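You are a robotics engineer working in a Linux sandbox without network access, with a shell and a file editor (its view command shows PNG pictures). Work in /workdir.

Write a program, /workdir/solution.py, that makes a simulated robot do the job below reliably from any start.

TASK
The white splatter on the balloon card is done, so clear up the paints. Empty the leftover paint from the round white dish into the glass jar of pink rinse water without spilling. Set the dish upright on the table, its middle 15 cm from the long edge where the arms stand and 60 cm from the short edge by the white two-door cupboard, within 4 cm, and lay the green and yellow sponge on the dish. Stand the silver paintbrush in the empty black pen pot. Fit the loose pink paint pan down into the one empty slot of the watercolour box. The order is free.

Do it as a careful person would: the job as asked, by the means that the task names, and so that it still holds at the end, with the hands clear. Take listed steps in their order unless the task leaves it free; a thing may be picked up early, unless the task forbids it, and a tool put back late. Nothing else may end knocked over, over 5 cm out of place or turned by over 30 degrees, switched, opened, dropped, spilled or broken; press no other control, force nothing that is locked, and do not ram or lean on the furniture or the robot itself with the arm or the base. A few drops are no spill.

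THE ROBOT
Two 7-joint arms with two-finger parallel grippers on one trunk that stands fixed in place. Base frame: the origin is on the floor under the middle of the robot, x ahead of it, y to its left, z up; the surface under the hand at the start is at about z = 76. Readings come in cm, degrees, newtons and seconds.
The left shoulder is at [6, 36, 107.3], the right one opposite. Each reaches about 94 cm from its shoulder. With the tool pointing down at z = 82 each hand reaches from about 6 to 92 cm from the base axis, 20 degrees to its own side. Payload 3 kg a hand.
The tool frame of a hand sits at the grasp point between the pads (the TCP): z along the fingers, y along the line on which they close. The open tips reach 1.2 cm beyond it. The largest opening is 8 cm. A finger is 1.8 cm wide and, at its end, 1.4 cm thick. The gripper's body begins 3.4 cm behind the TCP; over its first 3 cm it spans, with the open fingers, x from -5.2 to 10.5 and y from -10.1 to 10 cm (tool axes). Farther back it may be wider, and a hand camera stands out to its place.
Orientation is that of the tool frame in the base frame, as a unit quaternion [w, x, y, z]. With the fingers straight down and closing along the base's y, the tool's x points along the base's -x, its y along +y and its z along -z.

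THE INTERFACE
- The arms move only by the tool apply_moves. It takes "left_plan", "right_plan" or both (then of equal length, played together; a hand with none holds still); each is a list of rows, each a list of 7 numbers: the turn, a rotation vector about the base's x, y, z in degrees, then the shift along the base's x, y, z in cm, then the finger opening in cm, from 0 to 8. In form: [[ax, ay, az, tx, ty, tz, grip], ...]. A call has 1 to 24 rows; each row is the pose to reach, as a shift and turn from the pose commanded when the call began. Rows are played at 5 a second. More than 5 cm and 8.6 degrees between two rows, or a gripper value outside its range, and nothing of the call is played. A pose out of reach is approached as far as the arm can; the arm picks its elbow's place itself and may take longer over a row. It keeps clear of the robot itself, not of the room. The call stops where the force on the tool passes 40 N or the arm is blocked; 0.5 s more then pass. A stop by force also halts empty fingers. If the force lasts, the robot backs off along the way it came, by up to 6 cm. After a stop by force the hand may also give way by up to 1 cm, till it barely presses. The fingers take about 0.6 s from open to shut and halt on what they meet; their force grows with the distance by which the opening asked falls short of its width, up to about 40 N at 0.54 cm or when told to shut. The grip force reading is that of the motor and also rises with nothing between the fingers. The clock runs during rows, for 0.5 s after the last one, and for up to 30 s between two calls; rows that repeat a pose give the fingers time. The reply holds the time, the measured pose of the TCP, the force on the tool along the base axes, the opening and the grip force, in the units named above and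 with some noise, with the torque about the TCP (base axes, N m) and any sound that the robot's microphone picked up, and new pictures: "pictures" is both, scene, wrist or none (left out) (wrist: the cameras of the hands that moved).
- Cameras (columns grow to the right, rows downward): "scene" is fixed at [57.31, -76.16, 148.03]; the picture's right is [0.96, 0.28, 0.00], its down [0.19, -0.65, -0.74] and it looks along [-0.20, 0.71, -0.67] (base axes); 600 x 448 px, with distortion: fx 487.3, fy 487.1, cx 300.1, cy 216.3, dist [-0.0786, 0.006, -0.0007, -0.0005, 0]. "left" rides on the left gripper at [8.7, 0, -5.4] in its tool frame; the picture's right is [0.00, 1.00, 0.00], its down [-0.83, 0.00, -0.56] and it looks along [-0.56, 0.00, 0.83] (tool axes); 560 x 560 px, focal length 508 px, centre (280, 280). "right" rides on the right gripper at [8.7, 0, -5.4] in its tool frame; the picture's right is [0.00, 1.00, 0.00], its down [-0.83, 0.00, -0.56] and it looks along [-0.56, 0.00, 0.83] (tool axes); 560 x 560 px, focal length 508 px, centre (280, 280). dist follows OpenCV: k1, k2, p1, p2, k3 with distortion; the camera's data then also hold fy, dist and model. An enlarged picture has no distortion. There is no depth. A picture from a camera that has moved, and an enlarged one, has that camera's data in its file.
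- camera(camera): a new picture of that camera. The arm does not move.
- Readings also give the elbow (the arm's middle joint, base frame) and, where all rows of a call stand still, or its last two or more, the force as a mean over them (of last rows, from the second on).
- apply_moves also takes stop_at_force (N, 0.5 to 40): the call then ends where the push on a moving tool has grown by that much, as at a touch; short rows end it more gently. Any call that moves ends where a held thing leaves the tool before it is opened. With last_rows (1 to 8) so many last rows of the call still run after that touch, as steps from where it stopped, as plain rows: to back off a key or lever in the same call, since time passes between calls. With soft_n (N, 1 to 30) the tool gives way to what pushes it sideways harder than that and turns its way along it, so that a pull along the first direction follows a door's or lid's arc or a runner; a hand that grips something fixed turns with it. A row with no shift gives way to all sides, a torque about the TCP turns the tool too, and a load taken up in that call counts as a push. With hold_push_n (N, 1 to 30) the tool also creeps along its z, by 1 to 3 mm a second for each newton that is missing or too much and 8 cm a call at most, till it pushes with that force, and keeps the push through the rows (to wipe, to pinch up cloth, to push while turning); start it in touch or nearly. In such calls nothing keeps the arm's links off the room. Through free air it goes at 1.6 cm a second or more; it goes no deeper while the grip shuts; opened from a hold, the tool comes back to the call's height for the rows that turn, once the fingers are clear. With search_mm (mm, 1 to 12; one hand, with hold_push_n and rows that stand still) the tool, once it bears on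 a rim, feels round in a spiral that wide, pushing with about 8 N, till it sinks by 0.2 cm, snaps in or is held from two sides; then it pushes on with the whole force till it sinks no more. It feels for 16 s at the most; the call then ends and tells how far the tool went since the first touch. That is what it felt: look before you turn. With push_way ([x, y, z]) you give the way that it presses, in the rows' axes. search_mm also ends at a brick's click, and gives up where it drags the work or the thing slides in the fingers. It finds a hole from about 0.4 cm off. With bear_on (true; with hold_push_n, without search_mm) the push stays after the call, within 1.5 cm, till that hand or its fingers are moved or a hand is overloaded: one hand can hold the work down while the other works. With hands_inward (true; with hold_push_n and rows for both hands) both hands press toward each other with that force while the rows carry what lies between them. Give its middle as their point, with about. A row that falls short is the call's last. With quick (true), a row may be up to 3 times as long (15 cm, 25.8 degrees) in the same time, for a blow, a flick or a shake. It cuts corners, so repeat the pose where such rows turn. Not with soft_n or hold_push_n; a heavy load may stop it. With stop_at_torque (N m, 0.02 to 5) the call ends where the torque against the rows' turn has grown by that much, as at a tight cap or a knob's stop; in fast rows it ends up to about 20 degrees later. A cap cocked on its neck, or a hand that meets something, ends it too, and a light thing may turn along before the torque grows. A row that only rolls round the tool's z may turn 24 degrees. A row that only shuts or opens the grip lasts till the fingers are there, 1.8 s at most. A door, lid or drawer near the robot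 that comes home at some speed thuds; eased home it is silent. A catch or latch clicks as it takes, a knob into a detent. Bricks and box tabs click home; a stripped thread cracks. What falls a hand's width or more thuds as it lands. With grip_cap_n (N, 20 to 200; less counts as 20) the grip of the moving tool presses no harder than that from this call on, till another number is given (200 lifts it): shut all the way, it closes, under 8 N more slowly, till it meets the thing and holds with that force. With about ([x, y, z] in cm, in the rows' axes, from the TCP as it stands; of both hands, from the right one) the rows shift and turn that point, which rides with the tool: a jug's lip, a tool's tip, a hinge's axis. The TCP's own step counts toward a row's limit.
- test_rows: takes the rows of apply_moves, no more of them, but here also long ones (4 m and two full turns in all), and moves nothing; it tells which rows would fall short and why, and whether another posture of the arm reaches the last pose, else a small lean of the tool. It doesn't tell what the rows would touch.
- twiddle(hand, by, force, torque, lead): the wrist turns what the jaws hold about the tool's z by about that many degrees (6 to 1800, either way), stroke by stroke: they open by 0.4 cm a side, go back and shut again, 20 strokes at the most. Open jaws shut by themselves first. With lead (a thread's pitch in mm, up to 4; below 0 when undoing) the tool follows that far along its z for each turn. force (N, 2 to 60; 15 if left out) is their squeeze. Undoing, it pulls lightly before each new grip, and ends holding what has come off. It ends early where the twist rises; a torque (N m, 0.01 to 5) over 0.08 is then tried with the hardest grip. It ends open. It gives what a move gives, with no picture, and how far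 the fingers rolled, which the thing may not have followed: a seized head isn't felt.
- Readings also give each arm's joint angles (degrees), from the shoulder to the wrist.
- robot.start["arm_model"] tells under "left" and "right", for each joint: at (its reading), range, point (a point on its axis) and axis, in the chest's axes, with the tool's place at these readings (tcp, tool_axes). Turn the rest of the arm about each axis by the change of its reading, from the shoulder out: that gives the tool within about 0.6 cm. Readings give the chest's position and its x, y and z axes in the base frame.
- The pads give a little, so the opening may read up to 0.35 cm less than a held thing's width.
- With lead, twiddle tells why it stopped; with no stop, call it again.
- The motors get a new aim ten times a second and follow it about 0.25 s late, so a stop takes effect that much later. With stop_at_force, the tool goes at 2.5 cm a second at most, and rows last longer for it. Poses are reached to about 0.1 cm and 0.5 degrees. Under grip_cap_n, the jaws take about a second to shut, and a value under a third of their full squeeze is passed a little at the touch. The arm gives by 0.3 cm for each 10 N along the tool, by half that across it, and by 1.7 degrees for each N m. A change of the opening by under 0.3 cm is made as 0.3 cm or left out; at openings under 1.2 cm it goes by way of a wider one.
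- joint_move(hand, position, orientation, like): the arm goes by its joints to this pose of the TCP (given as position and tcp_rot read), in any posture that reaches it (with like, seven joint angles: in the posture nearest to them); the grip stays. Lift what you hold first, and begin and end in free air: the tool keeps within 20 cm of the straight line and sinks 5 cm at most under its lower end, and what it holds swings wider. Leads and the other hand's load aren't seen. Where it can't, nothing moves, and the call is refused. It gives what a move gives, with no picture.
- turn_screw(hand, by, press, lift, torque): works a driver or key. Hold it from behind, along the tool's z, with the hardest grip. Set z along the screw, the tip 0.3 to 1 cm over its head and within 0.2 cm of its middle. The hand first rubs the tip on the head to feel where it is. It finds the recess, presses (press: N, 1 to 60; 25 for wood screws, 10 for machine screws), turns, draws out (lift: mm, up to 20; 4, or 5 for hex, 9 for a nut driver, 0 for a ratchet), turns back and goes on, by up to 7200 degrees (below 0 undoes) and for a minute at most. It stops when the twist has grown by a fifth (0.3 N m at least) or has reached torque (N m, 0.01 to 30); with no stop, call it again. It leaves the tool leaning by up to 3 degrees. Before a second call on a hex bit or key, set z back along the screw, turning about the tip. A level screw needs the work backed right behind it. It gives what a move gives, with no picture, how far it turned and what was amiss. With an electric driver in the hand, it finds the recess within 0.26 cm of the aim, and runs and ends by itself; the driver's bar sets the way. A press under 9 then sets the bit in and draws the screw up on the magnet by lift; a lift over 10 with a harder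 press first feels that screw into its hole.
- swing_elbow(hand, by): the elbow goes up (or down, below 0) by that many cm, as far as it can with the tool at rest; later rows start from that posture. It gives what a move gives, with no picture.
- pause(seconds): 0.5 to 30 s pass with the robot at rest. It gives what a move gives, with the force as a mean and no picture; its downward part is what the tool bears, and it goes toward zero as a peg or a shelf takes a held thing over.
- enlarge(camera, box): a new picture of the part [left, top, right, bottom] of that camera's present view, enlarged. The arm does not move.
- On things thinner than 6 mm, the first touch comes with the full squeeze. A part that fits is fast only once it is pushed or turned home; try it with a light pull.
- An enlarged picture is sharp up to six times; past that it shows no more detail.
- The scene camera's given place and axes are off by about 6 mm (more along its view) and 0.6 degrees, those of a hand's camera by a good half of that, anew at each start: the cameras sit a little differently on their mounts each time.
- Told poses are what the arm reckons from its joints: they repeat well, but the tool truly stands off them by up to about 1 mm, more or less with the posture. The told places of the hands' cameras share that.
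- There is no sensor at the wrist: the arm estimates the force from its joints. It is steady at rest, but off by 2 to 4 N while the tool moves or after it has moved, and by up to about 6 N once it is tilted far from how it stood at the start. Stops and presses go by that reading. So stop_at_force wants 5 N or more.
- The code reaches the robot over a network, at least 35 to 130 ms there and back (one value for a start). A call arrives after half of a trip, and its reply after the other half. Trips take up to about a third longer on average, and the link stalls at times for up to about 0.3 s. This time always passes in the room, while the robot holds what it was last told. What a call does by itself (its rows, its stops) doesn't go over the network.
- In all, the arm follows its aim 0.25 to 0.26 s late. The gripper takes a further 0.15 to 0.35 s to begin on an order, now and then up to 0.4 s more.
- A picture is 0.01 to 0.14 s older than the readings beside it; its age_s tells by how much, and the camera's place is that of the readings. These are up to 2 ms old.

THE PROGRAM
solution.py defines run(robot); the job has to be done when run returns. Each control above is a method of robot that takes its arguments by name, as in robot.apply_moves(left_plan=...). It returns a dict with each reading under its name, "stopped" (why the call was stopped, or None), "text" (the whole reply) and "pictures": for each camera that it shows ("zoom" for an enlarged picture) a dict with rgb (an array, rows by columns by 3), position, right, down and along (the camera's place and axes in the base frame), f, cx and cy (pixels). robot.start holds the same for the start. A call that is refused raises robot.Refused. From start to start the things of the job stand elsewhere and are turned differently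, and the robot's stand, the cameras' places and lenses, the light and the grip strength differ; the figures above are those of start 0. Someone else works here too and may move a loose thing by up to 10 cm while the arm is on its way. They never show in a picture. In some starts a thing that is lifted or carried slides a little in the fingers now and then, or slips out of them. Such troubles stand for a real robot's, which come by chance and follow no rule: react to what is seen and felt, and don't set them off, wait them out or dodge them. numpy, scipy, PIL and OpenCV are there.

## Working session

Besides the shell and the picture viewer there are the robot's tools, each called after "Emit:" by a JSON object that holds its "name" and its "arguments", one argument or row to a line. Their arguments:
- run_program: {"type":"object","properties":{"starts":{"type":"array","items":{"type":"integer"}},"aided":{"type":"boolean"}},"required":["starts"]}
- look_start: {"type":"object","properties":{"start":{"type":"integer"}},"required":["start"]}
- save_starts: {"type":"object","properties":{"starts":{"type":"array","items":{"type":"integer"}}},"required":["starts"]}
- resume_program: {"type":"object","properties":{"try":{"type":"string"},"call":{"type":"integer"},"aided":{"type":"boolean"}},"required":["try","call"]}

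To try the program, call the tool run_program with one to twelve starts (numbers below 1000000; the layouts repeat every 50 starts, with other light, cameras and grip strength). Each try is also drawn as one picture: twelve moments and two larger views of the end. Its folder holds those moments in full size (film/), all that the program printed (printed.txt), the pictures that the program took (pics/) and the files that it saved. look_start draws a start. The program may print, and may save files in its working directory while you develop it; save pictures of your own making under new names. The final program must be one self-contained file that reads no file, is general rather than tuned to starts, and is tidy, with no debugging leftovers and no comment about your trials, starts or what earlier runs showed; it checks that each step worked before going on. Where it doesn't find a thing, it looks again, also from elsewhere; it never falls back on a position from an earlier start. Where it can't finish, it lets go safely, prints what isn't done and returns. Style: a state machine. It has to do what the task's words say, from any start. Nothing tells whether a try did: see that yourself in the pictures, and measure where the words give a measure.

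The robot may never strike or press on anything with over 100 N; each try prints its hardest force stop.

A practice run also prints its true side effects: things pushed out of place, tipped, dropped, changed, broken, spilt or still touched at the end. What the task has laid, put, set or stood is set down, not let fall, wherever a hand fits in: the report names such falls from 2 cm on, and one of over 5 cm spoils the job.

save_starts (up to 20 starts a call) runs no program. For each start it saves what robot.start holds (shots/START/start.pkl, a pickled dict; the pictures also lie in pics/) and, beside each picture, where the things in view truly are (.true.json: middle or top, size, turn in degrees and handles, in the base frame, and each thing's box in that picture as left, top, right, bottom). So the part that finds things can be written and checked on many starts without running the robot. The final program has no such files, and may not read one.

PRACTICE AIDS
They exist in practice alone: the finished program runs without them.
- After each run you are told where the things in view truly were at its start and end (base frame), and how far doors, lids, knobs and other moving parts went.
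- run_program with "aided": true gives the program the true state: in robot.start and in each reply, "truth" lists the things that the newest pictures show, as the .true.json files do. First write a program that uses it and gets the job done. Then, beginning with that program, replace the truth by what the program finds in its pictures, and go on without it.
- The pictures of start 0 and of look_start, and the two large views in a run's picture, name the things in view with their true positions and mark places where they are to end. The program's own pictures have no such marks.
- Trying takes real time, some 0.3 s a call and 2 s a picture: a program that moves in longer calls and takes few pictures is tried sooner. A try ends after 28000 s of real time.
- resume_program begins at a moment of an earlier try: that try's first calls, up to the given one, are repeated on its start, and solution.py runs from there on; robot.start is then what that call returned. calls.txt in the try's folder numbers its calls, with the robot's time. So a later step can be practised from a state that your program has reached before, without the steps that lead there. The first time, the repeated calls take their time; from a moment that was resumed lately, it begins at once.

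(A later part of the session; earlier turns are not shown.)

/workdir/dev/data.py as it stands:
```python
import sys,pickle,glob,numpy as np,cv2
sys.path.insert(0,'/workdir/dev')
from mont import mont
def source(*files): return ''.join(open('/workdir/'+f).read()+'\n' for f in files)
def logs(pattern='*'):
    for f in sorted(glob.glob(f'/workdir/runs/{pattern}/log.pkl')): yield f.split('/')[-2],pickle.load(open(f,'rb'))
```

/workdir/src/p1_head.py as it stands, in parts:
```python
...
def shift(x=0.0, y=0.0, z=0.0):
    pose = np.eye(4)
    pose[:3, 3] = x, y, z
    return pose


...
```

```bash
cd /workdir; head -c 29000 src/p4_job.py
```

```text
# ======================================================================== the job

# How a thing is handled: the finger openings before and in the grip, the finger gaps that mean it
# is held, the level on which it is carried, and where the hand's camera can see past it.
Handling = namedtuple("Handling", "opening squeeze gaps level window")
HANDLING = {
    "pan": Handling(7.6, 0.0, (3.0, 5.8), TABLE_Z + 7.5, (0.2, -0.2)),
    "dish": Handling(2.6, 0.0, (0.12, 0.9), TABLE_Z + 14, (0.0, -0.27)),
    "sponge": Handling(8.0, 5.0, (4.5, 6.3), TABLE_Z + 14, (0.0, -0.25)),
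    "brush": Handling(3.0, 0.0, (0.4, 1.5), TABLE_Z + 14, (0.29, 0.0)),
}
# A way to handle a thing: its pose at the start, the tool's pose on it, and its pose on the target.
Move = namedtuple("Move", "start grip end")

HOVER, CLOSE_UP, PRESS_OPENING = 14.0, 4.0, 3.0
# Points of the table to look down on, as (arm, x, y).
SURVEY = [("left", 36, 50), ("left", 36, 14), ("left", 64, 24), ("right", 36, -24), ("right", 66, -14)]
SEARCH = [(None, x, y) for y in (-12, 12, 36, -36, 60) for x in (66, 48, 30)]
BRUSH_GRIP, BRUSH_LEAN, BRUSH_FOOT = 13.4, 26.0, 2.2
POUR_TILTS = (0, 14, 30, 48, 65, 82, 100)
ATTEMPTS, SETBACKS = 5, 25       # the most for one chore, and for the whole job
CHORES = {"pan": "fit the pink pan into its slot",
          "pour": "empty the dish into the jar",
          "dish": "set the dish at its place",
          "sponge": "lay the sponge on the dish",
          "brush": "stand the brush in the pot"}


def grips_of(name, place):
    """Ways to take a thing that lies at place, as (cost, its pose, the tool's pose on it)."""
    if name == "pan":
        for flip, crosswise, lean in product((0, 180), (0, 90), (25, 30, 19, 34, 8, -5)):
            grip = turn(Z, crosswise) @ frame(-0.012 * lean, 0, 0, 180) @ leaning(-lean)
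            cost = abs(lean - 25) / 6 + crosswise / 60
            yield cost, place @ turn(Z, flip), raised(grip, 0.55 - lowest_fingertip(grip, 0))
    elif name == "dish":
        for yaw, side in product(range(0, 360, 20), (-1, 1)):
            grip = shift(0, 4.0 * side, 2.55) @ leaning(3, -DISH_WALL_SLOPE * side)
            yield 0, frame(*place_of(place), yaw), grip
    elif name == "sponge":
        for flip, lean in product((0, 180), (0, -12, -24, 10)):
            yield abs(lean + 3) / 15, place @ turn(Z, flip), shift(z=2.3) @ leaning(lean)
    else:
        for lean, roll, floor in product((10, 0, 17), (0, -15, 15), (0, BOX_HEIGHT)):
            tool = place @ frame(BRUSH_GRIP, 0, 0, 180) @ leaning(lean, roll)
            tool = raised(tool, max(0.0, TABLE_Z + floor + 0.12 - lowest_fingertip(tool, 3.0)))
            if difference(tool, place @ shift(BRUSH_GRIP))[0] < 0.95:
                yield abs(lean - 10) / 12 + abs(roll) / 10 + floor, place, inverse(place) @ tool


def lies_flat(pose):
    return pose[2, 3] < TABLE_Z + 1 and not is_leaning(pose)


def lowest_fingertip(tool, opening):
    return carry(tool, list(product((-0.9, 0.9), (-opening / 2 - 1, opening / 2 + 1), (1.2,))))[:, 2].min()


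def sighting(tool, point, window):
    """The tool, shifted on its level so that its camera has the point in the window."""
    camera = tool @ CAMERA
    ray = camera[:3, :3] @ (*window, 1)
    hit = place_of(camera) + ray * (point[2] - camera[2, 3]) / min(ray[2], -0.3)
    return shift(*(point - hit)[:2]) @ tool


def transfers(name, move, target, sight_z):
    """Routes that lift a held thing, swing it to where its camera sees the target, and bring it over."""
    end = target @ move.end
    lifted, above = (at_height(pose, HANDLING[name].level) @ move.grip for pose in (move.start, end))
    lookout = sighting(above, place_of(at_height(target, sight_z)), HANDLING[name].window)
    least = wrap(yaw_of(end) - yaw_of(move.start))
    for yaw_turn in (least, least - np.copysign(360, least)):
        if abs(yaw_turn) < 270:
            yield abs(yaw_turn) / 200, [lifted, *swing(lifted, lookout, yaw_turn), above]


def routes_onto(name, start, grip, target, ends, sight_z=TABLE_Z):
    """Routes that put a held thing down at one of the ends, given as (cost, pose in the target's frame)."""
    for cost, end in ends:
        move = Move(start, grip, end)
        for turning, poses in transfers(name, move, target, sight_z):
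            there = target @ end @ grip
            yield Route(cost + turning, [*poses, there, backed(there, 8)], move)


def any_yaw(z=0.0):
    return [(0, frame(0, 0, z, yaw)) for yaw in range(0, 360, 20)]


def pouring(spout, tilt):
    """The dish tilted over a jar; spout is the middle of the jar's mouth, with x towards the lip."""
    sine, cosine = np.sin(np.radians(tilt)), np.cos(np.radians(tilt))
    lip = shift(-0.3, 0, 1.3 + max(0.0, DISH_HEIGHT * cosine - 1.5 * sine, 0.03 * (tilt - 65)))
    return spout @ lip @ turn(Y, tilt) @ shift(-DISH_RADIUS, 0, -DISH_HEIGHT)


class Job:
    """The state machine. Each state is a method that gives the next state, or None at the end."""

    def __init__(self, robot):
        self.link = Link(robot)
        self.arms = {name: Arm(self.link, name) for name in ("left", "right")}
        self.planner = Planner(list(self.arms.values()))
        self.places, self.lost = {}, {}
        self.eyes = Eyes(self.link, self.places)
        self.done = set()
        self.counts = Counter()
        self.chore = "survey"
        self.arm = self.held = self.grip = self.watched = self.goal = None

    def run(self):
        state = self.survey
        while state:
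            try:
                state = state()
            except Setback as setback:
                print(f"{self.chore}: {setback}")
                state = self.recover if self.count("setback") <= SETBACKS + 2 else None
        for chore, words in CHORES.items():
            if chore not in self.done:
                print("Not done:", words)

    def count(self, *event):
        self.counts[event] += 1
        return self.counts[event]

    # ---- states

    def survey(self):
        self.need("corner")
        pictures = [self.overview(x, y, side) for side, x, y in SURVEY]
        for name in MODELS:
            if name != "brush" or "box" in self.places:
                self.eyes.scan(filter(None, pictures), name)
        return self.choose

    def choose(self):
        firsts = {"pan": self.take_pan, "pour": self.take_dish, "dish": self.take_dish,
                  "sponge": self.take_sponge, "brush": self.take_brush}
        needs = {"dish": "pour", "sponge": "dish"}
        for chore in CHORES:
            ready = chore not in needs or needs[chore] in self.done
            if ready and chore not in self.done and self.count(chore) <= ATTEMPTS:
                self.chore = chore
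                return firsts[chore]
        self.chore = "inspect"
        return self.inspect if self.count("inspect") <= 3 else self.park

    def take_pan(self):
        self.need("corner", "box")
        # A pan that is in the slot but has not passed the checks is pressed again and taken out by turns.
        if self.counts["insert",] and self.count("reseat") % 2 and self.sees("box", self.eyes.pan_is_in_slot, 26):
            return self.press_pan
        self.need("pan")
        return self.fit_pan if self.take("pan", self.pan_routes) else self.take_pan

    def fit_pan(self):
        self.bring_to("box", self.pan_routes)
        if not self.insert_pan():
            if self.count("jam") % 4 == 0:
                raise Setback("the pan does not go into the slot")
            return self.fit_pan
        self.let_go(6.6)
        return self.press_pan

    def press_pan(self):
        """Press the pan home along both its long sides, until the touch tells that it is level with the box."""
        plan = self.begin(self.planner.choose(list(self.press_routes()), self.obstacles("pan"), PRESS_OPENING))
        if not plan:
            raise Setback("no arm can reach the slot")
        if not self.look_at("box"):
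            self.forget("box")
            raise Setback("the box is no longer where it was")
        self.arm.set_fingers(PRESS_OPENING)
        slot = upright(self.places["box"], TABLE_Z + BOX_HEIGHT)
        touches = [slot @ shift(side) @ plan.route.note for side in (-1.2, 1.2)]
        if not any(max(self.press(touch, force) for touch in touches) < 0.3 for force in (12, 16, 22)):
            raise Setback("the pan is not down in its slot")
        self.arm.move([backed(self.arm.pose, HOVER)])
        return self.check_pan

    def check_pan(self):
        in_slot = self.eyes.pan_is_in_slot
        if not (in_slot(self.eyes.picture(self.arm)) or self.sees("box", in_slot, 26)):
            raise Setback("the pan is not in its slot")
        self.done.add("pan")
        return self.choose

    def take_dish(self):
        self.need("corner", "jar", "sponge")
        if not lies_flat(self.places["sponge"]) or not self.choose_goal():
            self.relay("sponge")
            if not self.choose_goal():
                raise Setback("there is no room at the dish's place")
        self.need("dish")
        if "pour" in self.done:
            return self.set_dish if self.take("dish", self.dish_routes) else self.take_dish
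        return self.pour if self.take("dish", self.pour_routes) else self.take_dish

    def pour(self):
        end = self.bring_to("jar", self.pour_routes).end
        spout = self.places["jar"] @ end
        poses = [pouring(spout, tilt) @ self.grip for tilt in POUR_TILTS]
        self.carry([at_height(pouring(spout, 0), HANDLING["dish"].level) @ self.grip, poses[0]])
        try:
            for pose in poses[1:]:
                if not self.stays("jar"):
                    return self.pour
                self.carry([pose], swivel=2.5, ease=False)
            self.link.call("pause", seconds=3)
        finally:
            nearest = int(np.argmin([difference(pose, self.arm.pose)[1] for pose in poses]))
            self.arm.follow(poses[nearest::-1], swivel=5)
        self.check_hold()
        self.done.add("pour")
        self.chore = "dish"
        return self.set_dish

    def set_dish(self):
        if not self.choose_goal():
            raise Setback("there is no room at the dish's place")
        self.put_down(self.dish_routes, self.goal)
        return self.check_dish

    def check_dish(self):
        picture = self.overview(*self.goal[:2, 3], self.arm.name, 28)
        if picture is None or not self.eyes.find(picture, "dish") or not self.is_at_goal("dish"):
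            raise Setback("the dish is not at its place")
        empty = self.eyes.dish_is_empty(picture) or self.sees("dish", self.eyes.dish_is_empty, 28)
        if not empty and self.count("pour again") == 1:
            self.done.remove("pour")
            raise Setback("paint is left in the dish")
        self.done.add("dish")
        return self.choose

    def take_sponge(self):
        self.need("dish", "sponge")
        self.confirm_dish()
        return self.lay_sponge if self.take("sponge", self.sponge_routes) else self.take_sponge

    def lay_sponge(self):
        end = self.bring_to("dish", self.sponge_routes).end
        self.confirm_dish()
        if not self.set_down(self.places["dish"] @ end, onto="dish"):
            return self.lay_sponge
        if not self.eyes.sponge_is_laid(self.eyes.picture(self.arm)):
            raise Setback("the sponge is not on the dish")
        self.done.add("sponge")
        return self.choose

    def take_brush(self):
        self.need("corner", "box", "pot", "brush")
        return self.stand_brush if self.take("brush", self.brush_routes) else self.take_brush

    def stand_brush(self):
        end = self.bring_to("pot", self.brush_routes).end
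        place = self.places["pot"] @ end
        entry = shift(*(self.places["pot"] - place)[:2, 3], POT_HEIGHT - 1.5) @ place
        if not self.set_down(place, onto="pot", entry=entry):
            return self.stand_brush
        if not self.eyes.brush_is_stood(self.eyes.picture(self.arm)):
            raise Setback("the brush is not in the pot")
        self.done.add("brush")
        return self.choose

    def inspect(self):
        """Look once more at all that was done; what no longer holds is done again."""
        eyes = self.eyes
        checks = {"brush": ("pot", lambda picture: eyes.find(picture, "pot") and eyes.brush_is_stood(picture)),
                  "pan": ("box", eyes.pan_is_in_slot),
                  "sponge": ("dish", lambda picture: eyes.sponge_is_laid(picture) and self.is_at_goal("sponge"))}
        undone = [chore for chore, check in checks.items() if chore in self.done and not self.sees(*check)]
        for chore in undone:
            print(f"inspect: the {chore} is not where it was put")
            for name in ("sponge", "dish") if chore == "sponge" else (chore,):
                self.done.discard(name)
                self.forget(name)
        return self.choose if undone else self.park

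    def recover(self):
        """Set down what is held, lift the hand clear, and forget where the chore's thing was."""
        if self.held:
            self.link.call("pause", seconds=1)
            self.put_back()
        if self.arm:
            self.back_off()
        self.forget("dish" if self.chore == "pour" else self.chore)
        return self.choose if self.counts["setback",] < SETBACKS else self.park

    def park(self):
        for arm in self.arms.values():
            self.planner.travel(arm, arm.parked, self.obstacles())
        return None

    # ---- what is where

    def obstacles(self, but=None):
        corner, zones = (self.places["corner"], KEEP_OUT) if "corner" in self.places else (shift(), UNEXPLORED)
        prisms = [Prism(shift(*corner[:2, 3]) @ shift((x0 + x1) / 2, (y0 + y1) / 2), ((x1 - x0) / 2, (y1 - y0) / 2), 0,
                        TABLE_Z + z0, TABLE_Z + z1) for x0, x1, y0, y1, z0, z1 in zones]
        shapes = {"jar": (shift(), (0, 0), JAR_RADIUS, JAR_HEIGHT),
                  "pot": (shift(), (0, 0), *((10, 22) if self.counts["let go", "pot"] else (POT_RADIUS, POT_HEIGHT))),
                  "dish": (shift(), (0, 0), DISH_RADIUS, DISH_HEIGHT),
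                  "sponge": (shift(), np.divide(SPONGE_SIZE[:2], 2), 0, SPONGE_SIZE[2]),
                  "pan": (shift(), np.divide(PAN_SIZE[:2], 2), 0, PAN_SIZE[2]),
                  "brush": (shift(BRUSH_LENGTH / 2), (BRUSH_LENGTH / 2, 0), 0.5, 2.75),
                  "box": (shift(*BOX_MIDDLE), BOX_HALF, 0, BOX_HEIGHT - 0.3)}
        for name, (middle, half, radius, height) in shapes.items():
            if name in self.places and name != but and name not in self.done & {"pan", "brush"}:
                place = self.places[name]
                level = TABLE_Z if name == "box" else place[2, 3]
                prisms.append(Prism(upright(place @ middle), half, radius, TABLE_Z, level + height))
        return prisms

    def room_at(self, points, but):
        """Level distance from the points to the nearest thing."""
        points = np.column_stack([np.asarray(points)[:, :2], np.full(len(points), TABLE_Z + 0.1)])
        return distance_to_prisms(points, self.obstacles(but)).min()

    def is_at_goal(self, name):
        return apart(self.places[name], self.places["corner"] @ shift(*DISH_GOAL)) < 3.2

    def confirm_dish(self):
        if not self.is_at_goal("dish"):
            self.done.discard("dish")
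            raise Setback("the dish has been moved")

    def choose_goal(self):
        """Pick the spot nearest to the dish's place that has room for dish and sponge; False if none has."""
        middle = self.places["corner"] @ shift(*DISH_GOAL)
        for off, room in ((0, 6.2), (1.2, 6.2), (2.2, 6.2), (2.2, 4.8)):
            spots = [middle @ turn(Z, angle) @ shift(off) for angle in range(0, 360, 45)]
            rooms = [self.room_at([place_of(spot)], "dish") for spot in spots]
            if max(rooms) > room:
                self.goal = spots[int(np.argmax(rooms))]
                return True
        return False

    def free_spots(self, name, near):
        """Poses on the open table for a thing, clear of the dish's place, the nearest first."""
        corner = self.places["corner"]
        middle = shift(BRUSH_LENGTH / 2) if name == "brush" else shift()
        lying = shift(z=0.25) @ turn(Y, -1.5) if name == "brush" else shift()
        spots = [corner @ frame(x, y, 0, yaw) @ inverse(middle) @ lying
                 for x in range(12, 41, 4) for y in range(-96, -39, 4) for yaw in range(0, 360, 45)]
        spots.sort(key=lambda spot: apart(spot @ middle, near) + self.planner.random.uniform(0, 6))
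        goal = place_of(corner @ shift(*DISH_GOAL))
        for spot in spots:
            outline = carry(spot, np.outer(np.linspace(0, 2, 7), place_of(middle)))
            roomy = self.room_at(outline, name) > (3.5 if name == "brush" else 8)
            if roomy and outline[:, 0].min() > corner[0, 3] + 6 and np.linalg.norm(outline - goal, axis=1).min() > 12:
                yield spot

    # ---- looking

    def overview(self, x, y, side=None, distance=50.0):
        """A picture of a point of the table from above, or None if no hand gets there."""
        routes = []
        for yaw, tilt in product(range(0, 360, 30), (0, 10, -10, 20, 30)):
            camera = frame(x, y, TABLE_Z, yaw) @ leaning(tilt - CAMERA_PITCH) @ CAMERA
            camera[:3, 3] = (x, y, TABLE_Z) - distance * camera[:3, 2]
            routes.append(Route(abs(tilt) / 6, [camera @ inverse(CAMERA)], None))
        if not self.begin(self.planner.choose(routes, self.obstacles(), 8.0, self.arms.get(side))):
            return None
        if self.arm.name not in self.eyes.mounts:
            self.arm.set_fingers(3.5)
            self.eyes.calibrate(self.arm)
        if self.arm.opening < 8:
            self.arm.set_fingers(8.0)
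        return self.eyes.picture(self.arm)

    def sees(self, name, check, distance=46.0):
        """Whether a check holds over a thing: at the first look, to the other hand, or from a little farther."""
        for change_hands, farther in ((False, 0), (True, 0), (False, 9)):
            self.need(name)
            side = self.planner.other(self.arm).name if change_hands else None
            picture = self.overview(*self.places[name][:2, 3], side, distance + farther)
            if picture is not None and check(picture):
                return True
        return False

    def forget(self, name):
        if name in self.places:
            self.lost[name] = self.places.pop(name)

    def need(self, *names):
        """Search the table until these things are found, beginning where they were lost."""
        for name in names:
            spots = [(side, *self.lost[name][:2, 3]) for side in (None, *self.arms) if name in self.lost]
            for side, x, y in spots + SURVEY + SEARCH:
                if name not in self.places:
                    self.eyes.scan(filter(None, [self.overview(x, y, side)]), name)
            if name not in self.places:
                raise Setback(f"cannot find the {name}")

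    def view(self):
        """A picture from the working hand, with what it holds covered."""
        picture = self.eyes.picture(self.arm)
        if self.held:
            picture.cover(carry(self.held_pose(), BODIES[self.held]))
        return picture

    def look_at(self, name):
        """Update a thing's place from the working hand's camera; tells whether it was seen."""
        picture = self.view()
        if name != "box":
            return self.eyes.find(picture, name)
        return self.eyes.find_slot(picture) or self.eyes.find(picture, "box") and self.eyes.find_slot(picture)

    def watch(self):
        """Take a new picture with the idle hand; gives the one before."""
        before, self.watched = self.watched, self.eyes.picture(self.planner.other(self.arm))
        self.watched.cover(carry(self.held_pose(), BODIES[self.held]))
        self.watched.cover_fingers(self.arm)
        return before

    def stays(self, target):
        """Whether the target, hidden from the working hand, is still in place as the idle hand sees it."""
        if self.eyes.has_stayed(target, self.watch(), self.watched) or self.count("alarm", target) > 3:
            return True
        print(f"{self.chore}: the {target} may have been moved")
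        return False

    # ---- routes

    def pan_routes(self, start, grip):
        by_its_ends = abs(grip[1, 1]) > 0.9 and grip[0, 2] > 0.2
        ends = [(0, shift(z=0.7))] if by_its_ends else []
        return routes_onto("pan", start, grip, self.places["box"], ends, TABLE_Z + BOX_HEIGHT)

    def press_routes(self):
        """Routes that bring the lowest edge of the fingertips onto the slot; the note is the tool's pose there."""
        for lean in (25, 30, 19, 34, 12):
            tool = turn(Z, 180) @ leaning(-lean) @ shift(0.9, 0, -1.2)
            touch = self.places["box"] @ tool
            yield Route(abs(lean - 25) / 6, [backed(touch, HOVER), touch], tool)

    def pour_routes(self, start, grip):
        jar = self.places["jar"]
        for yaw_turn in range(-120, 121, 30):
            end = frame(0, 0, JAR_HEIGHT, yaw_of(start) + yaw_turn - yaw_of(jar))
            tilted = [pouring(jar @ end, tilt) @ grip for tilt in POUR_TILTS[::2]]
            turning, poses = next(transfers("dish", Move(start, grip, end), jar, TABLE_Z + JAR_HEIGHT))
            poses[-1] = at_height(pouring(jar @ end, 0), HANDLING["dish"].level) @ grip
            yield Route(turning, [*poses, *tilted], Move(start, grip, end))

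    def dish_routes(self, start, grip):
        return routes_onto("dish", start, grip, self.goal, any_yaw())

    def sponge_routes(self, start, grip):
        return routes_onto("sponge", start, grip, self.places["dish"], any_yaw(DISH_HEIGHT), TABLE_Z + DISH_HEIGHT)

    def brush_routes(self, start, grip):
        standing = shift(-BRUSH_FOOT) @ turn(Y, BRUSH_LEAN - 90)
        ends = [(abs(roll) / 25, foot @ standing @ turn(X, roll))
                for _, foot in any_yaw(POT_FLOOR + 0.1) for roll in (0, -25, 25)]
        return routes_onto("brush", start, grip, self.places["pot"], ends, TABLE_Z + POT_HEIGHT)

    def plans_to_take(self, name, routes_from):
        routes = []
        for cost, start, grip in grips_of(name, self.places[name]):
            reach = [backed(start @ grip, HOVER), start @ grip]
            routes += [Route(cost + route.cost, reach + route.poses, route.note) for route in routes_from(start, grip)]
        return self.planner.choose(routes, self.obstacles(name), HANDLING[name].opening) if routes else []

    def route_from_here(self, routes_from):
        """The best route for the held thing that the arm can follow, or None."""
        here = self.arm.pose
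        routes = [route._replace(poses=[here, *route.poses]) for route in routes_from(self.held_pose(), self.grip)]
        plans = routes and self.planner.choose(routes, self.obstacles(self.held), self.arm.gap, self.arm, True)
        return next((plan.route for plan in plans[:8] if self.arm.can_follow(plan.route.poses[1:])), None)

    # ---- handling

    def begin(self, plans):
        """Bring an arm to the beginning of the best plan that it can follow, with the other arm parked."""
        for plan in plans[:6]:
            self.arm, other = plan.arm, self.planner.other(plan.arm)
            if (self.planner.travel(other, other.parked, self.obstacles())
                    and self.planner.travel(plan.arm, plan.joints, self.obstacles())
                    and (len(plan.route.poses) == 1 or plan.arm.can_follow(plan.route.poses[1:]))):
                return plan
        return None

    def take(self, name, routes_from, may_relay=True):
        """Pick a thing up in a grip that suits its route; False if it had to be laid elsewhere first."""
        handling = HANDLING[name]
        for _ in range(4):
            plan = self.begin(self.plans_to_take(name, routes_from))
            if not plan:
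                if not may_relay or self.count("relay", name) > 3:
                    raise Setback(f"no arm can handle the {name} where it lies")
                self.relay(name, routes_from)
                return False
            if self.arm.opening != handling.opening:
                self.arm.set_fingers(handling.opening)
            self.places[name] = plan.route.note.start
            grip = plan.route.note.grip
            if self.close_in(name, grip):
                break
        else:
            raise Setback(f"the {name} does not stay where it was seen")
        self.arm.set_fingers(handling.squeeze)
        self.link.call("pause", seconds=0.5)
        self.held, self.grip = name, grip
        self.carry([raised(self.arm.pose, 3)], step=0.8)
        self.check_hold()
        return True

    def close_in(self, name, grip):
        """Bring the open fingers round a thing, looking on the way; False if it is no longer there."""
        for distance, tolerance in ((CLOSE_UP, 2.5), (0.0, 1.2)):
            before = self.places[name]
            seen = self.look_at(name)
            far, angle = difference(before @ grip, self.places[name] @ grip)
            if not seen or far > tolerance or angle > 15:
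                print(f"{self.chore}: the {name} is not where it was seen")
                self.back_off()
                if not seen:
                    self.forget(name)
                    self.need(name)
                return False
            tool = self.places[name] @ grip
            if distance:
                self.arm.move([backed(tool, distance)], step=2.5)
        self.arm.follow([backed(tool, 2.5), tool], step=0.5, stop_at_force=8)
        if difference(self.arm.pose, tool)[0] > (1.0 if name == "sponge" else 0.45):
            raise Setback(f"the fingers do not get down round the {name}")
        return True

    def held_pose(self):
        return self.arm.pose @ inverse(self.grip)

    def holds(self):
        """Whether the thing is in the fingers; the soft sponge does not show in their gap."""
        low, high = HANDLING[self.held].gaps
        if not low < self.arm.gap < high:
            return False
        return self.held != "sponge" or self.eyes.sponge_is_held(self.arm, self.held_pose())

    def check_hold(self):
        """Make sure that the thing is still in the fingers, and see how it sits there."""
        if not self.holds():
            raise Setback(f"the {self.held} is not in the fingers")
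        if self.held in ("pan", "dish"):
            self.grip = inverse(self.eyes.find_held(self.arm, self.held, self.held_pose())) @ self.arm.pose

    def carry(self, poses, **pace):
        full = self.held == "dish" and "pour" not in self.done
        gentle = {"step": 1.0, "swivel": 4, "ease": True} if full else {"step": 2.5, "ease": True}
        self.arm.move(poses, **{**gentle, **pace})
        if self.arm.gap < HANDLING[self.held].gaps[0]:
            raise Setback(f"the {self.held} has slipped out")

    def bring_to(self, target, routes_from):
        """Carry the held thing to where the target is in sight, following the target if it has moved."""
        for _ in range(4):
            route = self.route_from_here(routes_from)
            if route is None:
                raise Setback(f"the {self.held} cannot be brought to the {target} in this grip")
            self.carry(route.poses[1:5])
            self.check_hold()
            self.watch()
            before = self.places[target]
            if not self.look_at(target):
                ray = (self.arm.pose @ CAMERA)[:3, :3] @ (*HANDLING[self.held].window, 1)
                self.carry([shift(*(-16 * ray)) @ self.arm.pose])
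                if not self.look_at(target):
                    self.forget(target)
                    raise Setback(f"the {target} is no longer where it was")
            elif apart(before, self.places[target]) < 1.2:
                return route.note
        raise Setback(f"the {target} does not stay where it was seen")

    def put_down(self, routes_from, spot):
        """Carry the held thing to a spot of the table and set it down there."""
        route = self.route_from_here(routes_from)
        if route is None:
            raise Setback(f"the {self.held} cannot be set down there in this grip")
        self.carry(route.poses[1:5])
        self.check_hold()
        self.set_down(spot @ route.note.end)

    def set_down(self, place, onto=None, entry=None):
        """Lower the held thing to place until it bears, and let go; False if what it goes onto has moved."""
        entry = raised(place, 5) if entry is None else entry
        self.carry([at_height(entry, HANDLING[self.held].level) @ self.grip])
        for pose in (entry, raised(place, 2)):
            if onto and not self.stays(onto):
                return False
            self.arm.move([pose @ self.grip], step=1.5, stop_at_force=10)
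        beyond = 0.3 if self.held == "sponge" else 1.4
        self.arm.follow([raised(place, -beyond) @ self.grip], step=0.15, st
```

```bash
cd /workdir; tail -c +29001 src/p4_job.py; sed -n 148,205p src/p2_vision.py
```

```text
op_at_force=5)
        if onto and not self.stays(onto):
            return False
        self.count("let go", onto)
        self.places[self.held] = place
        self.let_go(HANDLING[self.held].opening)
        return True

    def let_go(self, opening):
        self.arm.set_fingers(opening)
        self.held = None
        self.arm.move([backed(self.arm.pose, 3)], step=0.6)
        self.arm.move([backed(self.arm.pose, HOVER - 3)])

    def back_off(self):
        """Take an empty hand up, clear of the things."""
        if self.arm.pose[2, 3] < TABLE_Z + HOVER:
            self.arm.follow([backed(self.arm.pose, 4)], step=1)
            self.arm.follow([at_height(self.arm.pose, TABLE_Z + HOVER + 2)])

    def put_back(self):
        """Set the held thing down on the table, where it was taken if it can be; else open the empty fingers."""
        name, was = self.held, self.places[self.held]
        free = lies_flat(was) and (name == "brush" or self.room_at([place_of(was)], name) > 5.5)
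        ends = any_yaw() if name == "dish" else [(0, shift())]
        for spot in [was] * int(free) + list(islice(self.free_spots(name, self.held_pose()), 12)):
            if not self.holds():
                break
            try:
                return self.put_down(lambda start, grip: routes_onto(name, start, grip, spot, ends), spot)
            except Setback as setback:
                print(f"putting the {name} back: {setback}")
                if not self.held:
                    return
        else:
            self.arm.follow([at_height(self.arm.pose, TABLE_Z + 1.5)], step=0.5, stop_at_force=6)
        self.places[name], self.held = self.held_pose(), None
        self.forget(name)
        self.arm.set_fingers(HANDLING[name].opening)

    def relay(self, name, onward=None):
        """Lay a thing on a free spot of the table, one from which it can be taken for its onward route."""
        was = self.places[name]
        for spot in islice(self.free_spots(name, shift(46, 0)), 25):
            def routes_from(start, grip):
                return routes_onto(name, start, grip, spot, [(0, shift())])

            self.places[name] = spot
            suitable = onward is None or self.plans_to_take(name, onward)
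            self.places[name] = was
            if suitable and self.plans_to_take(name, routes_from):
                self.take(name, routes_from, may_relay=False)
                self.put_down(routes_from, spot)
                return
        raise Setback(f"there is no spot to lay the {name} on")

    def insert_pan(self):
        """Dip one corner of the pan into the slot, slide it against the walls, and level it on the way down."""
        tilted = turn(Y, -7) @ turn(X, -4.2)
        self.carry([self.places["box"] @ shift(0.25, -0.25, 1.2) @ self.grip])
        self.check_hold()
        if not self.eyes.slot_has_stayed(self.view()):
            return False
        slot = self.places["box"]
        self.count("insert")
        self.arm.move([slot @ shift(0.25, -0.25, 0.8) @ tilted @ self.grip], step=0.4, swivel=2)
        path = [shift(0.25, -0.25, 0.03) @ tilted, shift(-0.17, 0.17, 0.03) @ tilted,
                shift(-0.1, 0.1, -0.22), shift(-0.05, 0.05, -0.42)]
        self.arm.follow([slot @ pose @ self.grip for pose in path], step=0.06, swivel=1, stop_at_force=10)
        self.check_hold()
        if self.held_pose()[2, 3] > slot[2, 3] - 0.2 or tilt_of(self.held_pose()) > 5:
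            self.arm.move([raised(self.arm.pose, 1.5)], step=0.3)
            return False
        return True

    def press(self, touch, force):
        """Press with the fingertips down to a pose; gives how far above it they were held up."""
        self.arm.move([raised(touch, 1.5)], step=2.5)
        self.arm.follow([raised(touch, -0.2)], step=0.2, stop_at_force=force)
        held_up = self.arm.pose[2, 3] - touch[2, 3]
        self.arm.move([raised(touch, 1.5)], step=1)
        return held_up


def run(robot):
    Job(robot).run()

class Picture:
    """A picture in neutral colours, with its camera, and with the parts that are covered."""

    def __init__(self, shot, gains, mount):
        self.rgb = np.minimum(shot["rgb"] * gains / gains.min() / 255, 1).astype(np.float32)
        self.camera = shift(*shot["position"])
        self.camera[:3, :3] = np.column_stack([shot["right"], shot["down"], shot["along"]])
        self.camera = self.camera @ mount
        self.focal, self.centre = shot["f"], np.array([shot["cx"], shot["cy"]])
        self.free = np.ones(self.rgb.shape[:2], np.float32)
        self.layers = {}

    def pixels(self, points):
        local = carry(inverse(self.camera), points)
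        return local[:, :2] / np.maximum(local[:, 2:], 1) * self.focal + self.centre

    def silhouette(self, points):
        return cv2.fillConvexPoly(np.zeros_like(self.free), cv2.convexHull(self.pixels(points).astype(np.int32)), 1)

    def cover(self, points):
        self.free *= 1 - self.silhouette(points)

    def cover_fingers(self, arm):
        for side in (-1, 1):
            self.cover(carry(arm.pose, (FINGER + (0, arm.gap / 2, 0)) * (1, side, 1)))

    def cast(self, pixels, z):
        """Where the rays through these pixels meet the level z."""
        rays = np.column_stack([(pixels - self.centre) / self.focal, np.ones(len(pixels))]) @ self.camera[:3, :3].T
        return place_of(self.camera) + rays * (z - self.camera[2, 3]) / np.minimum(rays[:, 2:], -0.05)

    def project(self, poses, rows):
        """Pixels and edge directions of a model's rows, for a stack of poses."""
        local = (inverse(self.camera) @ poses).astype(np.float32)
        points = rows[:, :3].astype(np.float32) @ local[:, :3, :3].transpose(0, 2, 1) + local[:, None, :3, 3]
        tangents = rows[:, 3:6].astype(np.float32) @ local[:, :3, :3].transpose(0, 2, 1)
        depth = np.maximum(points[..., 2:], 0.5)
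        flat = points[..., :2] / depth
        ways = tangents[..., :2] - flat * tangents[..., 2:]
        ways /= np.linalg.norm(ways, axis=-1, keepdims=True) + 1e-6
        flat += ways[..., ::-1] * (-1, 1) * rows[:, 6:] / depth
        return (flat * self.focal + self.centre).astype(np.float32), ways

    def layer(self, name, blur):
        if (name, blur) not in self.layers:
            if name in ("edges", "rise"):
                image = self.slopes(name, blur)
            else:
                image = cv2.GaussianBlur(self.layer(name, 0), (0, 0), blur / 2) if blur else self.colour(name)
            self.layers[name, blur] = image.astype(np.float32)
        return self.layers[name, blur]

    def colour(self, name):
        smooth = cv2.GaussianBlur(self.rgb, (0, 0), 1)
        if name in ("light", "dark"):
            light = np.tanh(2 * np.log((smooth.mean(2) + 0.01) / np.median(smooth)))
            return light if name == "light" else np.clip(-2 - light / 0.3, 0, 1)
```

```bash
cd /workdir/dev; python3 v.py 031_start27 400 1 2 3 5 6 12 22 23 122 >/dev/null; cat build.sh; cat v.py
```

```text
#!/bin/bash
# build.sh truth | dev | final
cd /workdir
j(){ for f in "$@"; do cat $f; echo; done; }
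case $1 in
 truth) j src/p1_head.py src/p3_motion.py src/p4_job.py dev/truth_eyes.py dev/wrap.py > solution.py;;
 dev) j src/p1_head.py src/p2_vision.py src/p3_motion.py src/p4_job.py dev/log_eyes.py dev/wrap.py > solution.py;;
 final) (j src/p1_head.py src/p2_vision.py src/p3_motion.py; cat src/p4_job.py) > solution.py;;
esac
python3 -m py_compile solution.py && wc -l solution.py
"""helpers for logs of runs with the real eyes;  python3 dev/v.py RUN [size idx...]"""
import sys,time; sys.path.insert(0,'/workdir/dev')
from data import *
exec(source('src/p1_head.py','src/p2_vision.py','src/p3_motion.py')+open('/workdir/dev/log_eyes.py').read().split('def log_eyes')[0])
np.set_printoptions(precision=2,suppress=True,linewidth=220)
def model_of(k): return {'fingers':fingers_model(3.5),'slot':BESIDE_SLOT,'stand':STANDING_BRUSH,'hpan':HELD_PAN,'hdish':MODELS['dish']}.get(k) or MODELS[k]
def pic(e,held=False):
    p=Picture(e['pic'],e['gains'],e.get('mount',shift()))
    for s in(-1,1): p.cover(carry(e['tool'],(FINGER+(0,e['gap']/2,0))*(1,s,1)))
    if held and e['held']: p.cover(carry(e['held'][1],BODIES[e['held'][0]]))
    return p
def draw(p,model,pose,im=None,col=(0,255,0)):
    im=(p.rgb.clip(0,1)*255*(0.75+0.25*p.free[...,None])).astype(np.uint8) if im is None else im
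    if pose is not None:
        rows=model.outline if len(model.outline)>20 or not model.patches else model.patches[0][0]
        for u in p.project(pose[None],rows)[0][0]:
            if abs(u).max()<2000: cv2.circle(im,(int(u[0]*8),int(u[1]*8)),11,col,-1,cv2.LINE_AA,3)
    return im
def best(e):
    b={}
    for k,s,pose in e['fits']:
        if k not in b or s>b[k][0]: b[k]=(s,pose)
    return b
def show(L,idx,S=400,out='a',tag=''):
    ims=[]
    for i in idx:
        e=L[i]; p=pic(e); im=draw(p,None,None); txt=f"{tag}{i} {e['mode']}"
        for k,(s,pose) in best(e).items():
            if len(best(e))<4 or s>model_of(k).enough: draw(p,model_of(k),pose,im); txt+=f' {k}{s:.2f}'
        cv2.putText(im,txt,(3,22),0,.7,(255,255,0),2); ims.append(cv2.resize(im,(S,S),interpolation=cv2.INTER_AREA))
    if out: mont(ims,min(len(ims),1700//S),f'/workdir/view/{out}.png')
    return ims
class FakeArm:
    def __init__(s,e): s.e=e; s.name=e['arm']; s.pose=e['tool']; s.gap=e['gap']
class FakeEyes(Eyes):
    def picture(s,arm): return pic(arm.e)
def calibrated(L):
    if 'mount' not in L[0]:
        ey=FakeEyes(None,{})
        for e in L:
            if e['arm'] not in ey.mounts and (2<e['gap']<5.5): ey.calibrate(FakeArm(e))
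        for e in L: e['mount']=ey.mounts.get(e['arm'],shift())
    return L
def load(r): return pickle.load(open(f'/workdir/runs/{r}/log.pkl','rb'))
if __name__=='__main__':
    L=load(sys.argv[1])
    if len(sys.argv)==2: print(' '.join(f"{i}@{e['call']}:{e['mode']}/"+','.join(f'{k}{s:.2f}' for k,(s,_) in best(e).items()) for i,e in enumerate(L)))
    else: show(L,range(len(L)) if sys.argv[3]=='all' else map(int,sys.argv[3:]),int(sys.argv[2]))
```

View /workdir/view/a.png

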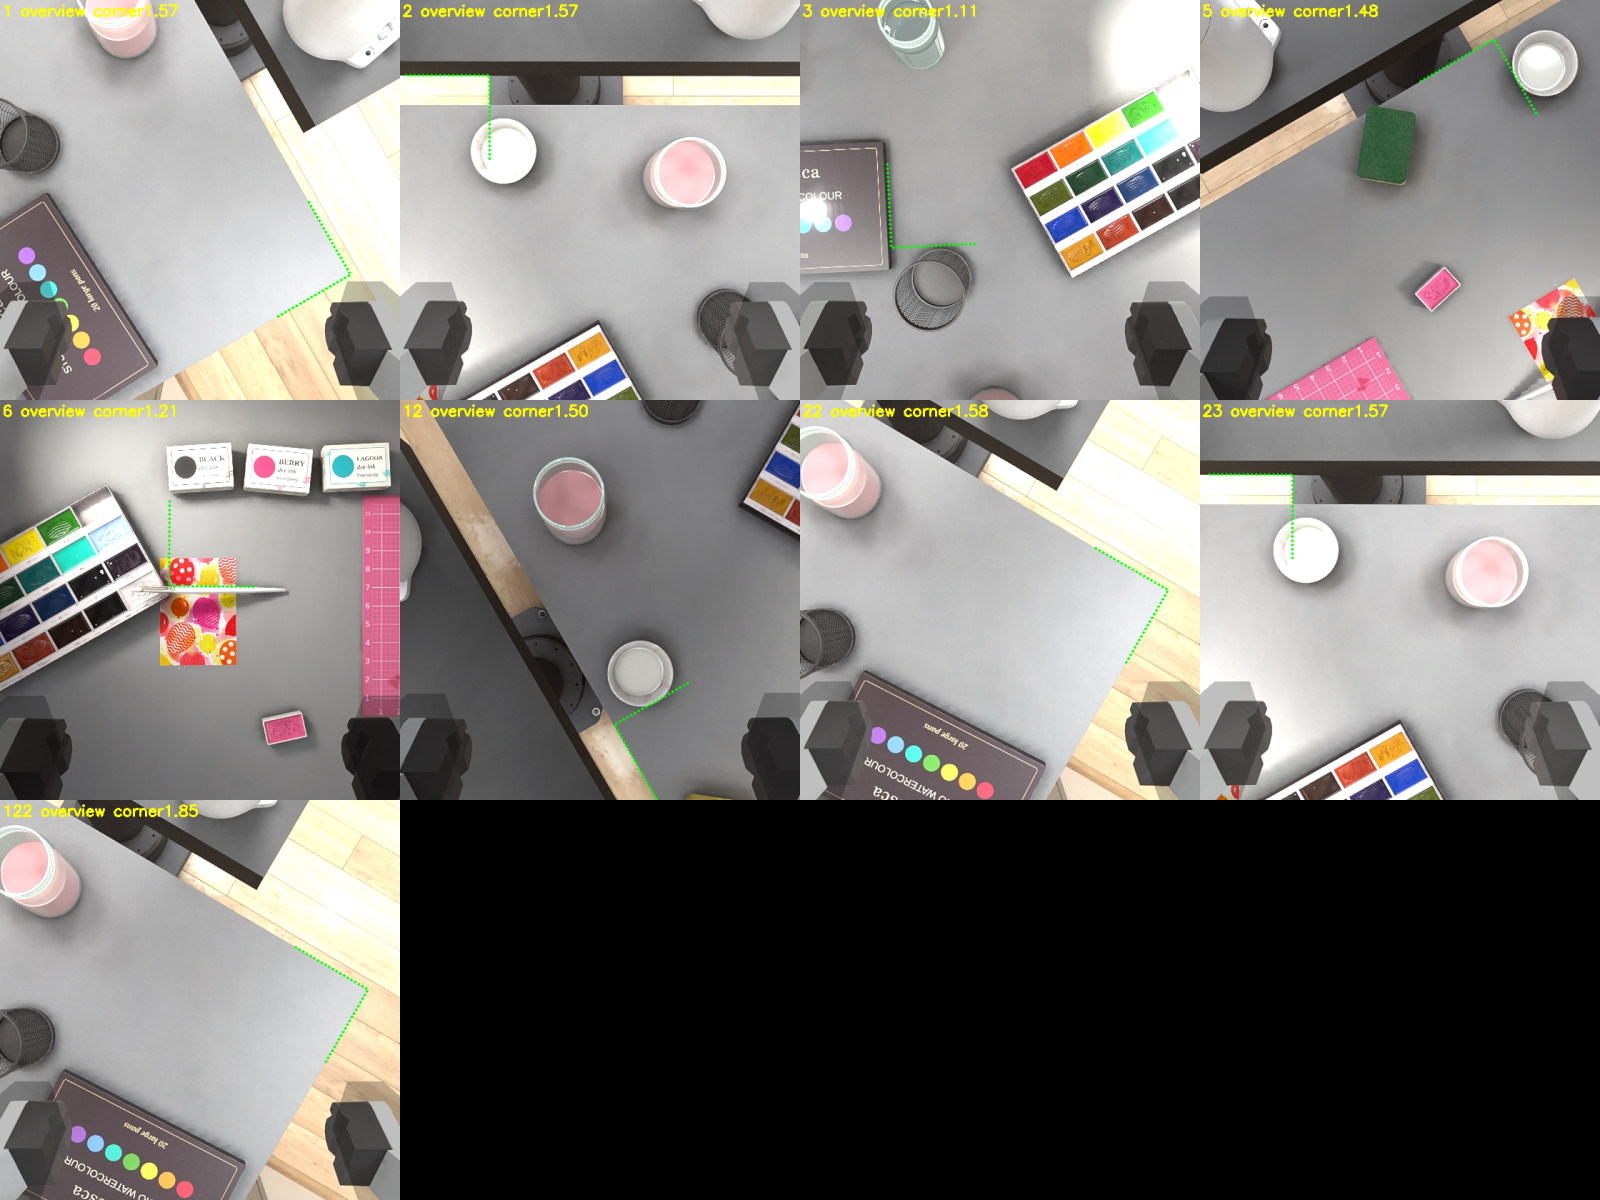

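```bash
cd /workdir/dev; cat data.py; cat replay.py; cat log_eyes.py; ls ../runs | wc -l; ls ../runs/*/log.pkl | wc -l; ls ../runs/031_start27; sed -n 200,225p ../src/p2_vision.py; df -h /workdir | tail -1
```

```text
import sys,pickle,glob,numpy as np,cv2
sys.path.insert(0,'/workdir/dev')
from mont import mont
def source(*files): return ''.join(open('/workdir/'+f).read()+'\n' for f in files)
def logs(pattern='*'):
    for f in sorted(glob.glob(f'/workdir/runs/{pattern}/log.pkl')): yield f.split('/')[-2],pickle.load(open(f,'rb'))
"""re-run the searches of logged runs with the present source: python3 dev/replay.py PATTERN name..."""
from v import *
from collections import defaultdict
R=defaultdict(list); W=defaultdict(list)
for r,L in logs(sys.argv[1]):
    tag=r[2:].replace('_start','s')
    for i,e in enumerate(L):
        kinds={f[0] for f in e['fits']}
        for k in sys.argv[2:]:
            if k=='held':
                for n,name,res in e['notes']:
                    if n=='find_held':
                        ey=FakeEyes(None,{}); q=ey.find_held(FakeArm(e),name,e['held'][1]); d=off(name,q,e['truth'])
                        if q is e['held'][1]: print('no held',name,tag,i)
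                        elif d is not None: R['held',name].append((-round(np.linalg.norm(d),2),tag,i))
                continue
            if k=='seated':
                for n,name,res in e['notes']:
                    if n in('pan_is_seated','pan_is_in_slot'):
                        ey=FakeEyes(None,dict(e['places'])); p=pic(e); q=ey.pan_is_in_slot(p); d=true_mid('pan',e['truth'])
                        seat=raised(ey.places['box'],-1.1); s=p.refine(MODELS['pan'],seat,(0.2,0.2,0.4,3,3,2),ey.places['box'],.6).score
                        truly=d is not None and abs(d[2]-77.4)<.15
                        (R if truly else W)['seated',''].append((round(s,2),tag,i))
                        if q!=truly: print('seated',q,'truly',truly,tag,i,round(s,2))
                continue
            if k not in kinds and not (i<7 and e['mode']=='overview') or any(n[0] in('pan_is_seated','pan_is_in_slot') for n in e['notes']): continue
            near=any(n[0]=='find' and n[1]==k for n in e['notes'])
            places=e['places'] if i>=7 else L[7]['places']
            if not near: places={n:v for n,v in places.items() if n!=k and (i>=7 or list(MODELS).index(n)<list(MODELS).index(k))}
            s,p=search(pic(e,True),k,.6 if near else .9,places,places[k] if near else None)
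            if p is None: continue
            t=true_mid(k,e['truth']) if k!='corner' else [np.array(t['top'])+(-44,85,0) for q in L[:5] for t in q['truth'] or [] if t['name']=='craft table'][0]
            d=9 if t is None else np.linalg.norm((t-carry(p,MIDS.get(k,(0,0,0))))[:2+(k=='sponge')])
            (R if d<1.6 else W)[k,('find' if near else 'scan')].append((round(s,2),tag,i))
for key in sorted(set(R)|set(W)):
    a,b=sorted(R[key]),sorted(W[key])[::-1]
    print(key,'right n=%d med %.2f'%(len(a),np.median([x[0] for x in a]) if a else 0),' '.join('%.2f(%s#%d)'%x for x in a[:6]),'| wrong',' '.join('%.2f(%s#%d)'%x for x in b[:5]))
import pickle
LOG=[]; JOB=[None]; LAST={}
NAMES={'pan':'rose paint pan','dish':'mixing dish','jar':'rinsing jar','pot':'pen pot','sponge':'sponge','brush':'round paintbrush','box':'slot of the rose','corner':'craft table'}
MIDS={'pan':(0,0,.55),'dish':(0,0,1.35),'sponge':(0,0,1.6),'brush':(11.05,0,0),'jar':(0,0,5),'pot':(0,0,4.9),'box':(0,0,-1.15)}
def true_mid(name,truth):
    for t in truth or []:
        if t['name'].startswith(NAMES[name]):
            if name=='box' and 'top' in t: return np.array(t['top'])
            if 'centre' in t: return np.array(t['centre'])
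def off(name,pose,truth):
    c=true_mid(name,truth) if name in MIDS else None
    return None if c is None or pose is None else (c-carry(pose,MIDS[name])).round(2)
def log_eyes():
    import sys
    _picture=Eyes.picture
    def picture(s,arm):
        call=s.link.call; got=[]
        s.link.call=lambda *a,**k:(got.append(call(*a,**k)),got[-1])[1]
        try: p=_picture(s,arm)
        finally: del s.link.call
        j=JOB[0]; f=sys._getframe(1); by=f.f_code.co_name; by='look_at' if by=='view' else by
        p.entry=dict(mode=by,name=None,pic=got[0]['pictures'][arm.name],tool=arm.pose,gap=arm.gap,joints=arm.joints,arm=arm.name,truth=got[0].get('truth'),call=CALLS[0],
                     held=j.held and (j.held,j.held_pose()),places=dict(s.places),gains=s.gains[arm.name],mount=s.mounts.get(arm.name,shift()),notes=[],fits=[])
        LOG.append(p.entry); return p
    Eyes.picture=picture
    _refine=Picture.refine
    def refine(s,model,*a,**k):
        m=_refine(s,model,*a,**k)
        key=[n for d,pre in((MODELS,''),({'hpan':HELD_PAN,'slot':BESIDE_SLOT,'stand':STANDING_BRUSH},'')) for n,v in((pre+n,v) for n,v in d.items()) if v is model]; key=key[0] if key else 'hdish' if model.enough==.45 else 'fingers'
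        if hasattr(s,'entry'): s.entry['fits'].append((key,m.score,m.pose))
        return m
    Picture.refine=refine
    def wrap_(n):
        f=getattr(Eyes,n)
        def g(s,*a,**k):
            if n=='scan': a=(list(a[0]),a[1])
            r=f(s,*a,**k); e=LOG[-1]; name=[x for x in a if isinstance(x,str)]; name=name[0] if name else None
            e['notes'].append((n,name,r)); e['name']=name or e['name']
            if n in('scan','find'):
                if name not in s.places or r is False: print('[no %s #%d]'%(name,len(LOG)-1),end=' ')
                else:
                    d=[q for q in (off(name,s.places[name],p.entry['truth']) for p in (a[0] if n=='scan' else a[:1])) if q is not None]
                    if d and np.linalg.norm(d[0])>(1.2 if n=='scan' else .8): print('[%s %s off %s #%d]'%(n,name,d[0],len(LOG)-1),end=' ')
            elif n=='find_held':
                d=off(name,r,e['truth'])
                if r is a[2]: print('[no held %s #%d]'%(name,len(LOG)-1),end=' ')
                elif d is not None and np.linalg.norm(d)>.5: print('[held %s off %s #%d]'%(name,d,len(LOG)-1),end=' ')
            elif n=='find_slot' and r and e['held']:
                d,b=off('pan',e['held'][1],e['truth']),off('box',s.places['box'],e['truth'])
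                if d is not None and b is not None: print('[rel %s]'%(d-b).round(2),end=' ')
            elif n=='calibrate': print('[cam %.2f %s]'%(max(f[1] for f in e['fits']),s.mounts[a[0].name][:3,3].round(1) if a[0].name in s.mounts else None),end=' ')
            elif n=='has_stayed':
                b=a[1].silhouette(carry(s.places[name],BODIES[name]))*a[1].free*a[2].free>0; u,v=a[1].layer('edges',1)[b],a[2].layer('edges',1)[b]
                q=(u*v).sum()/max((u*u).sum(),1e-6); e['ratio']=q
                if q<.7 or b.sum()<100: print('[stay %s %.2f n%d #%d]'%(name,q,b.sum(),len(LOG)-1),end=' ')
            elif not r: print('[%s False #%d]'%(n,len(LOG)-1),end=' ')
            return r
        setattr(Eyes,n,g)
    for n in 'calibrate scan find find_held find_slot slot_has_stayed sponge_is_held pan_is_in_slot dish_is_empty sponge_is_laid brush_is_stood has_stayed'.split(): wrap_(n)
log_eyes()
133
118
calls.txt
film
film.png
log.pkl
pics
printed.txt
solution.py

    def colour(self, name):
        smooth = cv2.GaussianBlur(self.rgb, (0, 0), 1)
        if name in ("light", "dark"):
            light = np.tanh(2 * np.log((smooth.mean(2) + 0.01) / np.median(smooth)))
            return light if name == "light" else np.clip(-2 - light / 0.3, 0, 1)
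        hue, saturation, value = cv2.split(cv2.cvtColor(smooth, cv2.COLOR_RGB2HSV))
        middle, width, least, most = TINTS[name]
        if name == "pink":
            glare = np.clip((value - 0.92) / 0.06, 0, 1)      # washes pink out to a pale magenta
            middle, width, least = middle - 10 * glare, width + 10 * glare, least - 0.15 * glare
        inside = np.minimum((width - np.abs(wrap(hue - middle))) / 8,
                            np.minimum(saturation - least, most - saturation) / 0.06)
        return np.clip(inside + 0.5, 0, 1)

    def slopes(self, name, blur):
        """Edges as the cosine and sine of twice their angle; the rise as the way that has white on its left."""
        scale = max(0.8, blur / 2.5)
        smooth = cv2.GaussianBlur(np.sqrt(self.rgb if name == "edges" else self.rgb.min(2)), (0, 0), scale)
        across, down = (cv2.Sobel(smooth, cv2.CV_32F, i, 1 - i) * scale / 8 for i in (1, 0))
        if name == "edges":
            xx, yy, xy = (across * across).mean(2), (down * down).mean(2), (across * down).mean(2)
            field = np.dstack([yy - xx, -2 * xy]) / (xx + yy + 0.012 ** 2)[..., None]
        else:
            field = np.dstack([-down, across]) / np.sqrt(across ** 2 + down ** 2 + 0.02 ** 2)[..., None]
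        return cv2.GaussianBlur(field, (0, 0), 0.6 * blur)
/dev/vda        252G  9.0G   73G  12% /
```

```bash
cd /workdir/dev; rm -rf ../runs/*/pics; export OMP_NUM_THREADS=1 OPENBLAS_NUM_THREADS=1; cat > cornerset.py <<'E'
from v import *
out=[]
for r,L in logs('*'):
    ts=[np.array(t['top'])+(-44,85,0) for q in L[:8] for t in q.get('truth') or [] if t['name']=='craft table']
    if not ts or 'gains' not in L[0]: continue
    n=0
    for i,e in enumerate(L):
        if e['mode']!='overview' or (i>=8 and r!='031_start27') or (i>45 and i!=122): continue
        out.append(dict(tag=f"{r[1:].replace('_start','s')}#{i}",corner=ts[0],**{k:e[k] for k in('pic','gains','tool','gap','held')},mount=e.get('mount',shift())))
print(len(out))
import collections
# keep one run per start number
seen={}; keep=[]
for o in out[::-1]:
    run,s=o['tag'].split('#')[0].split('s')
    if seen.setdefault(s,run)==run or s=='27': keep.append(o)
print(len(keep),len(seen))
pickle.dump(keep[::-1],open('/tmp/corners.pkl','wb'))
E
time python3 cornerset.py; ls -la /tmp/corners.pkl
```

```text
604
544 92
-rw-r--r-- 1 agent agent 512174258 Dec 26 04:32 /tmp/corners.pkl
real	0m5.295s
user	0m1.123s
sys	0m2.659s
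```

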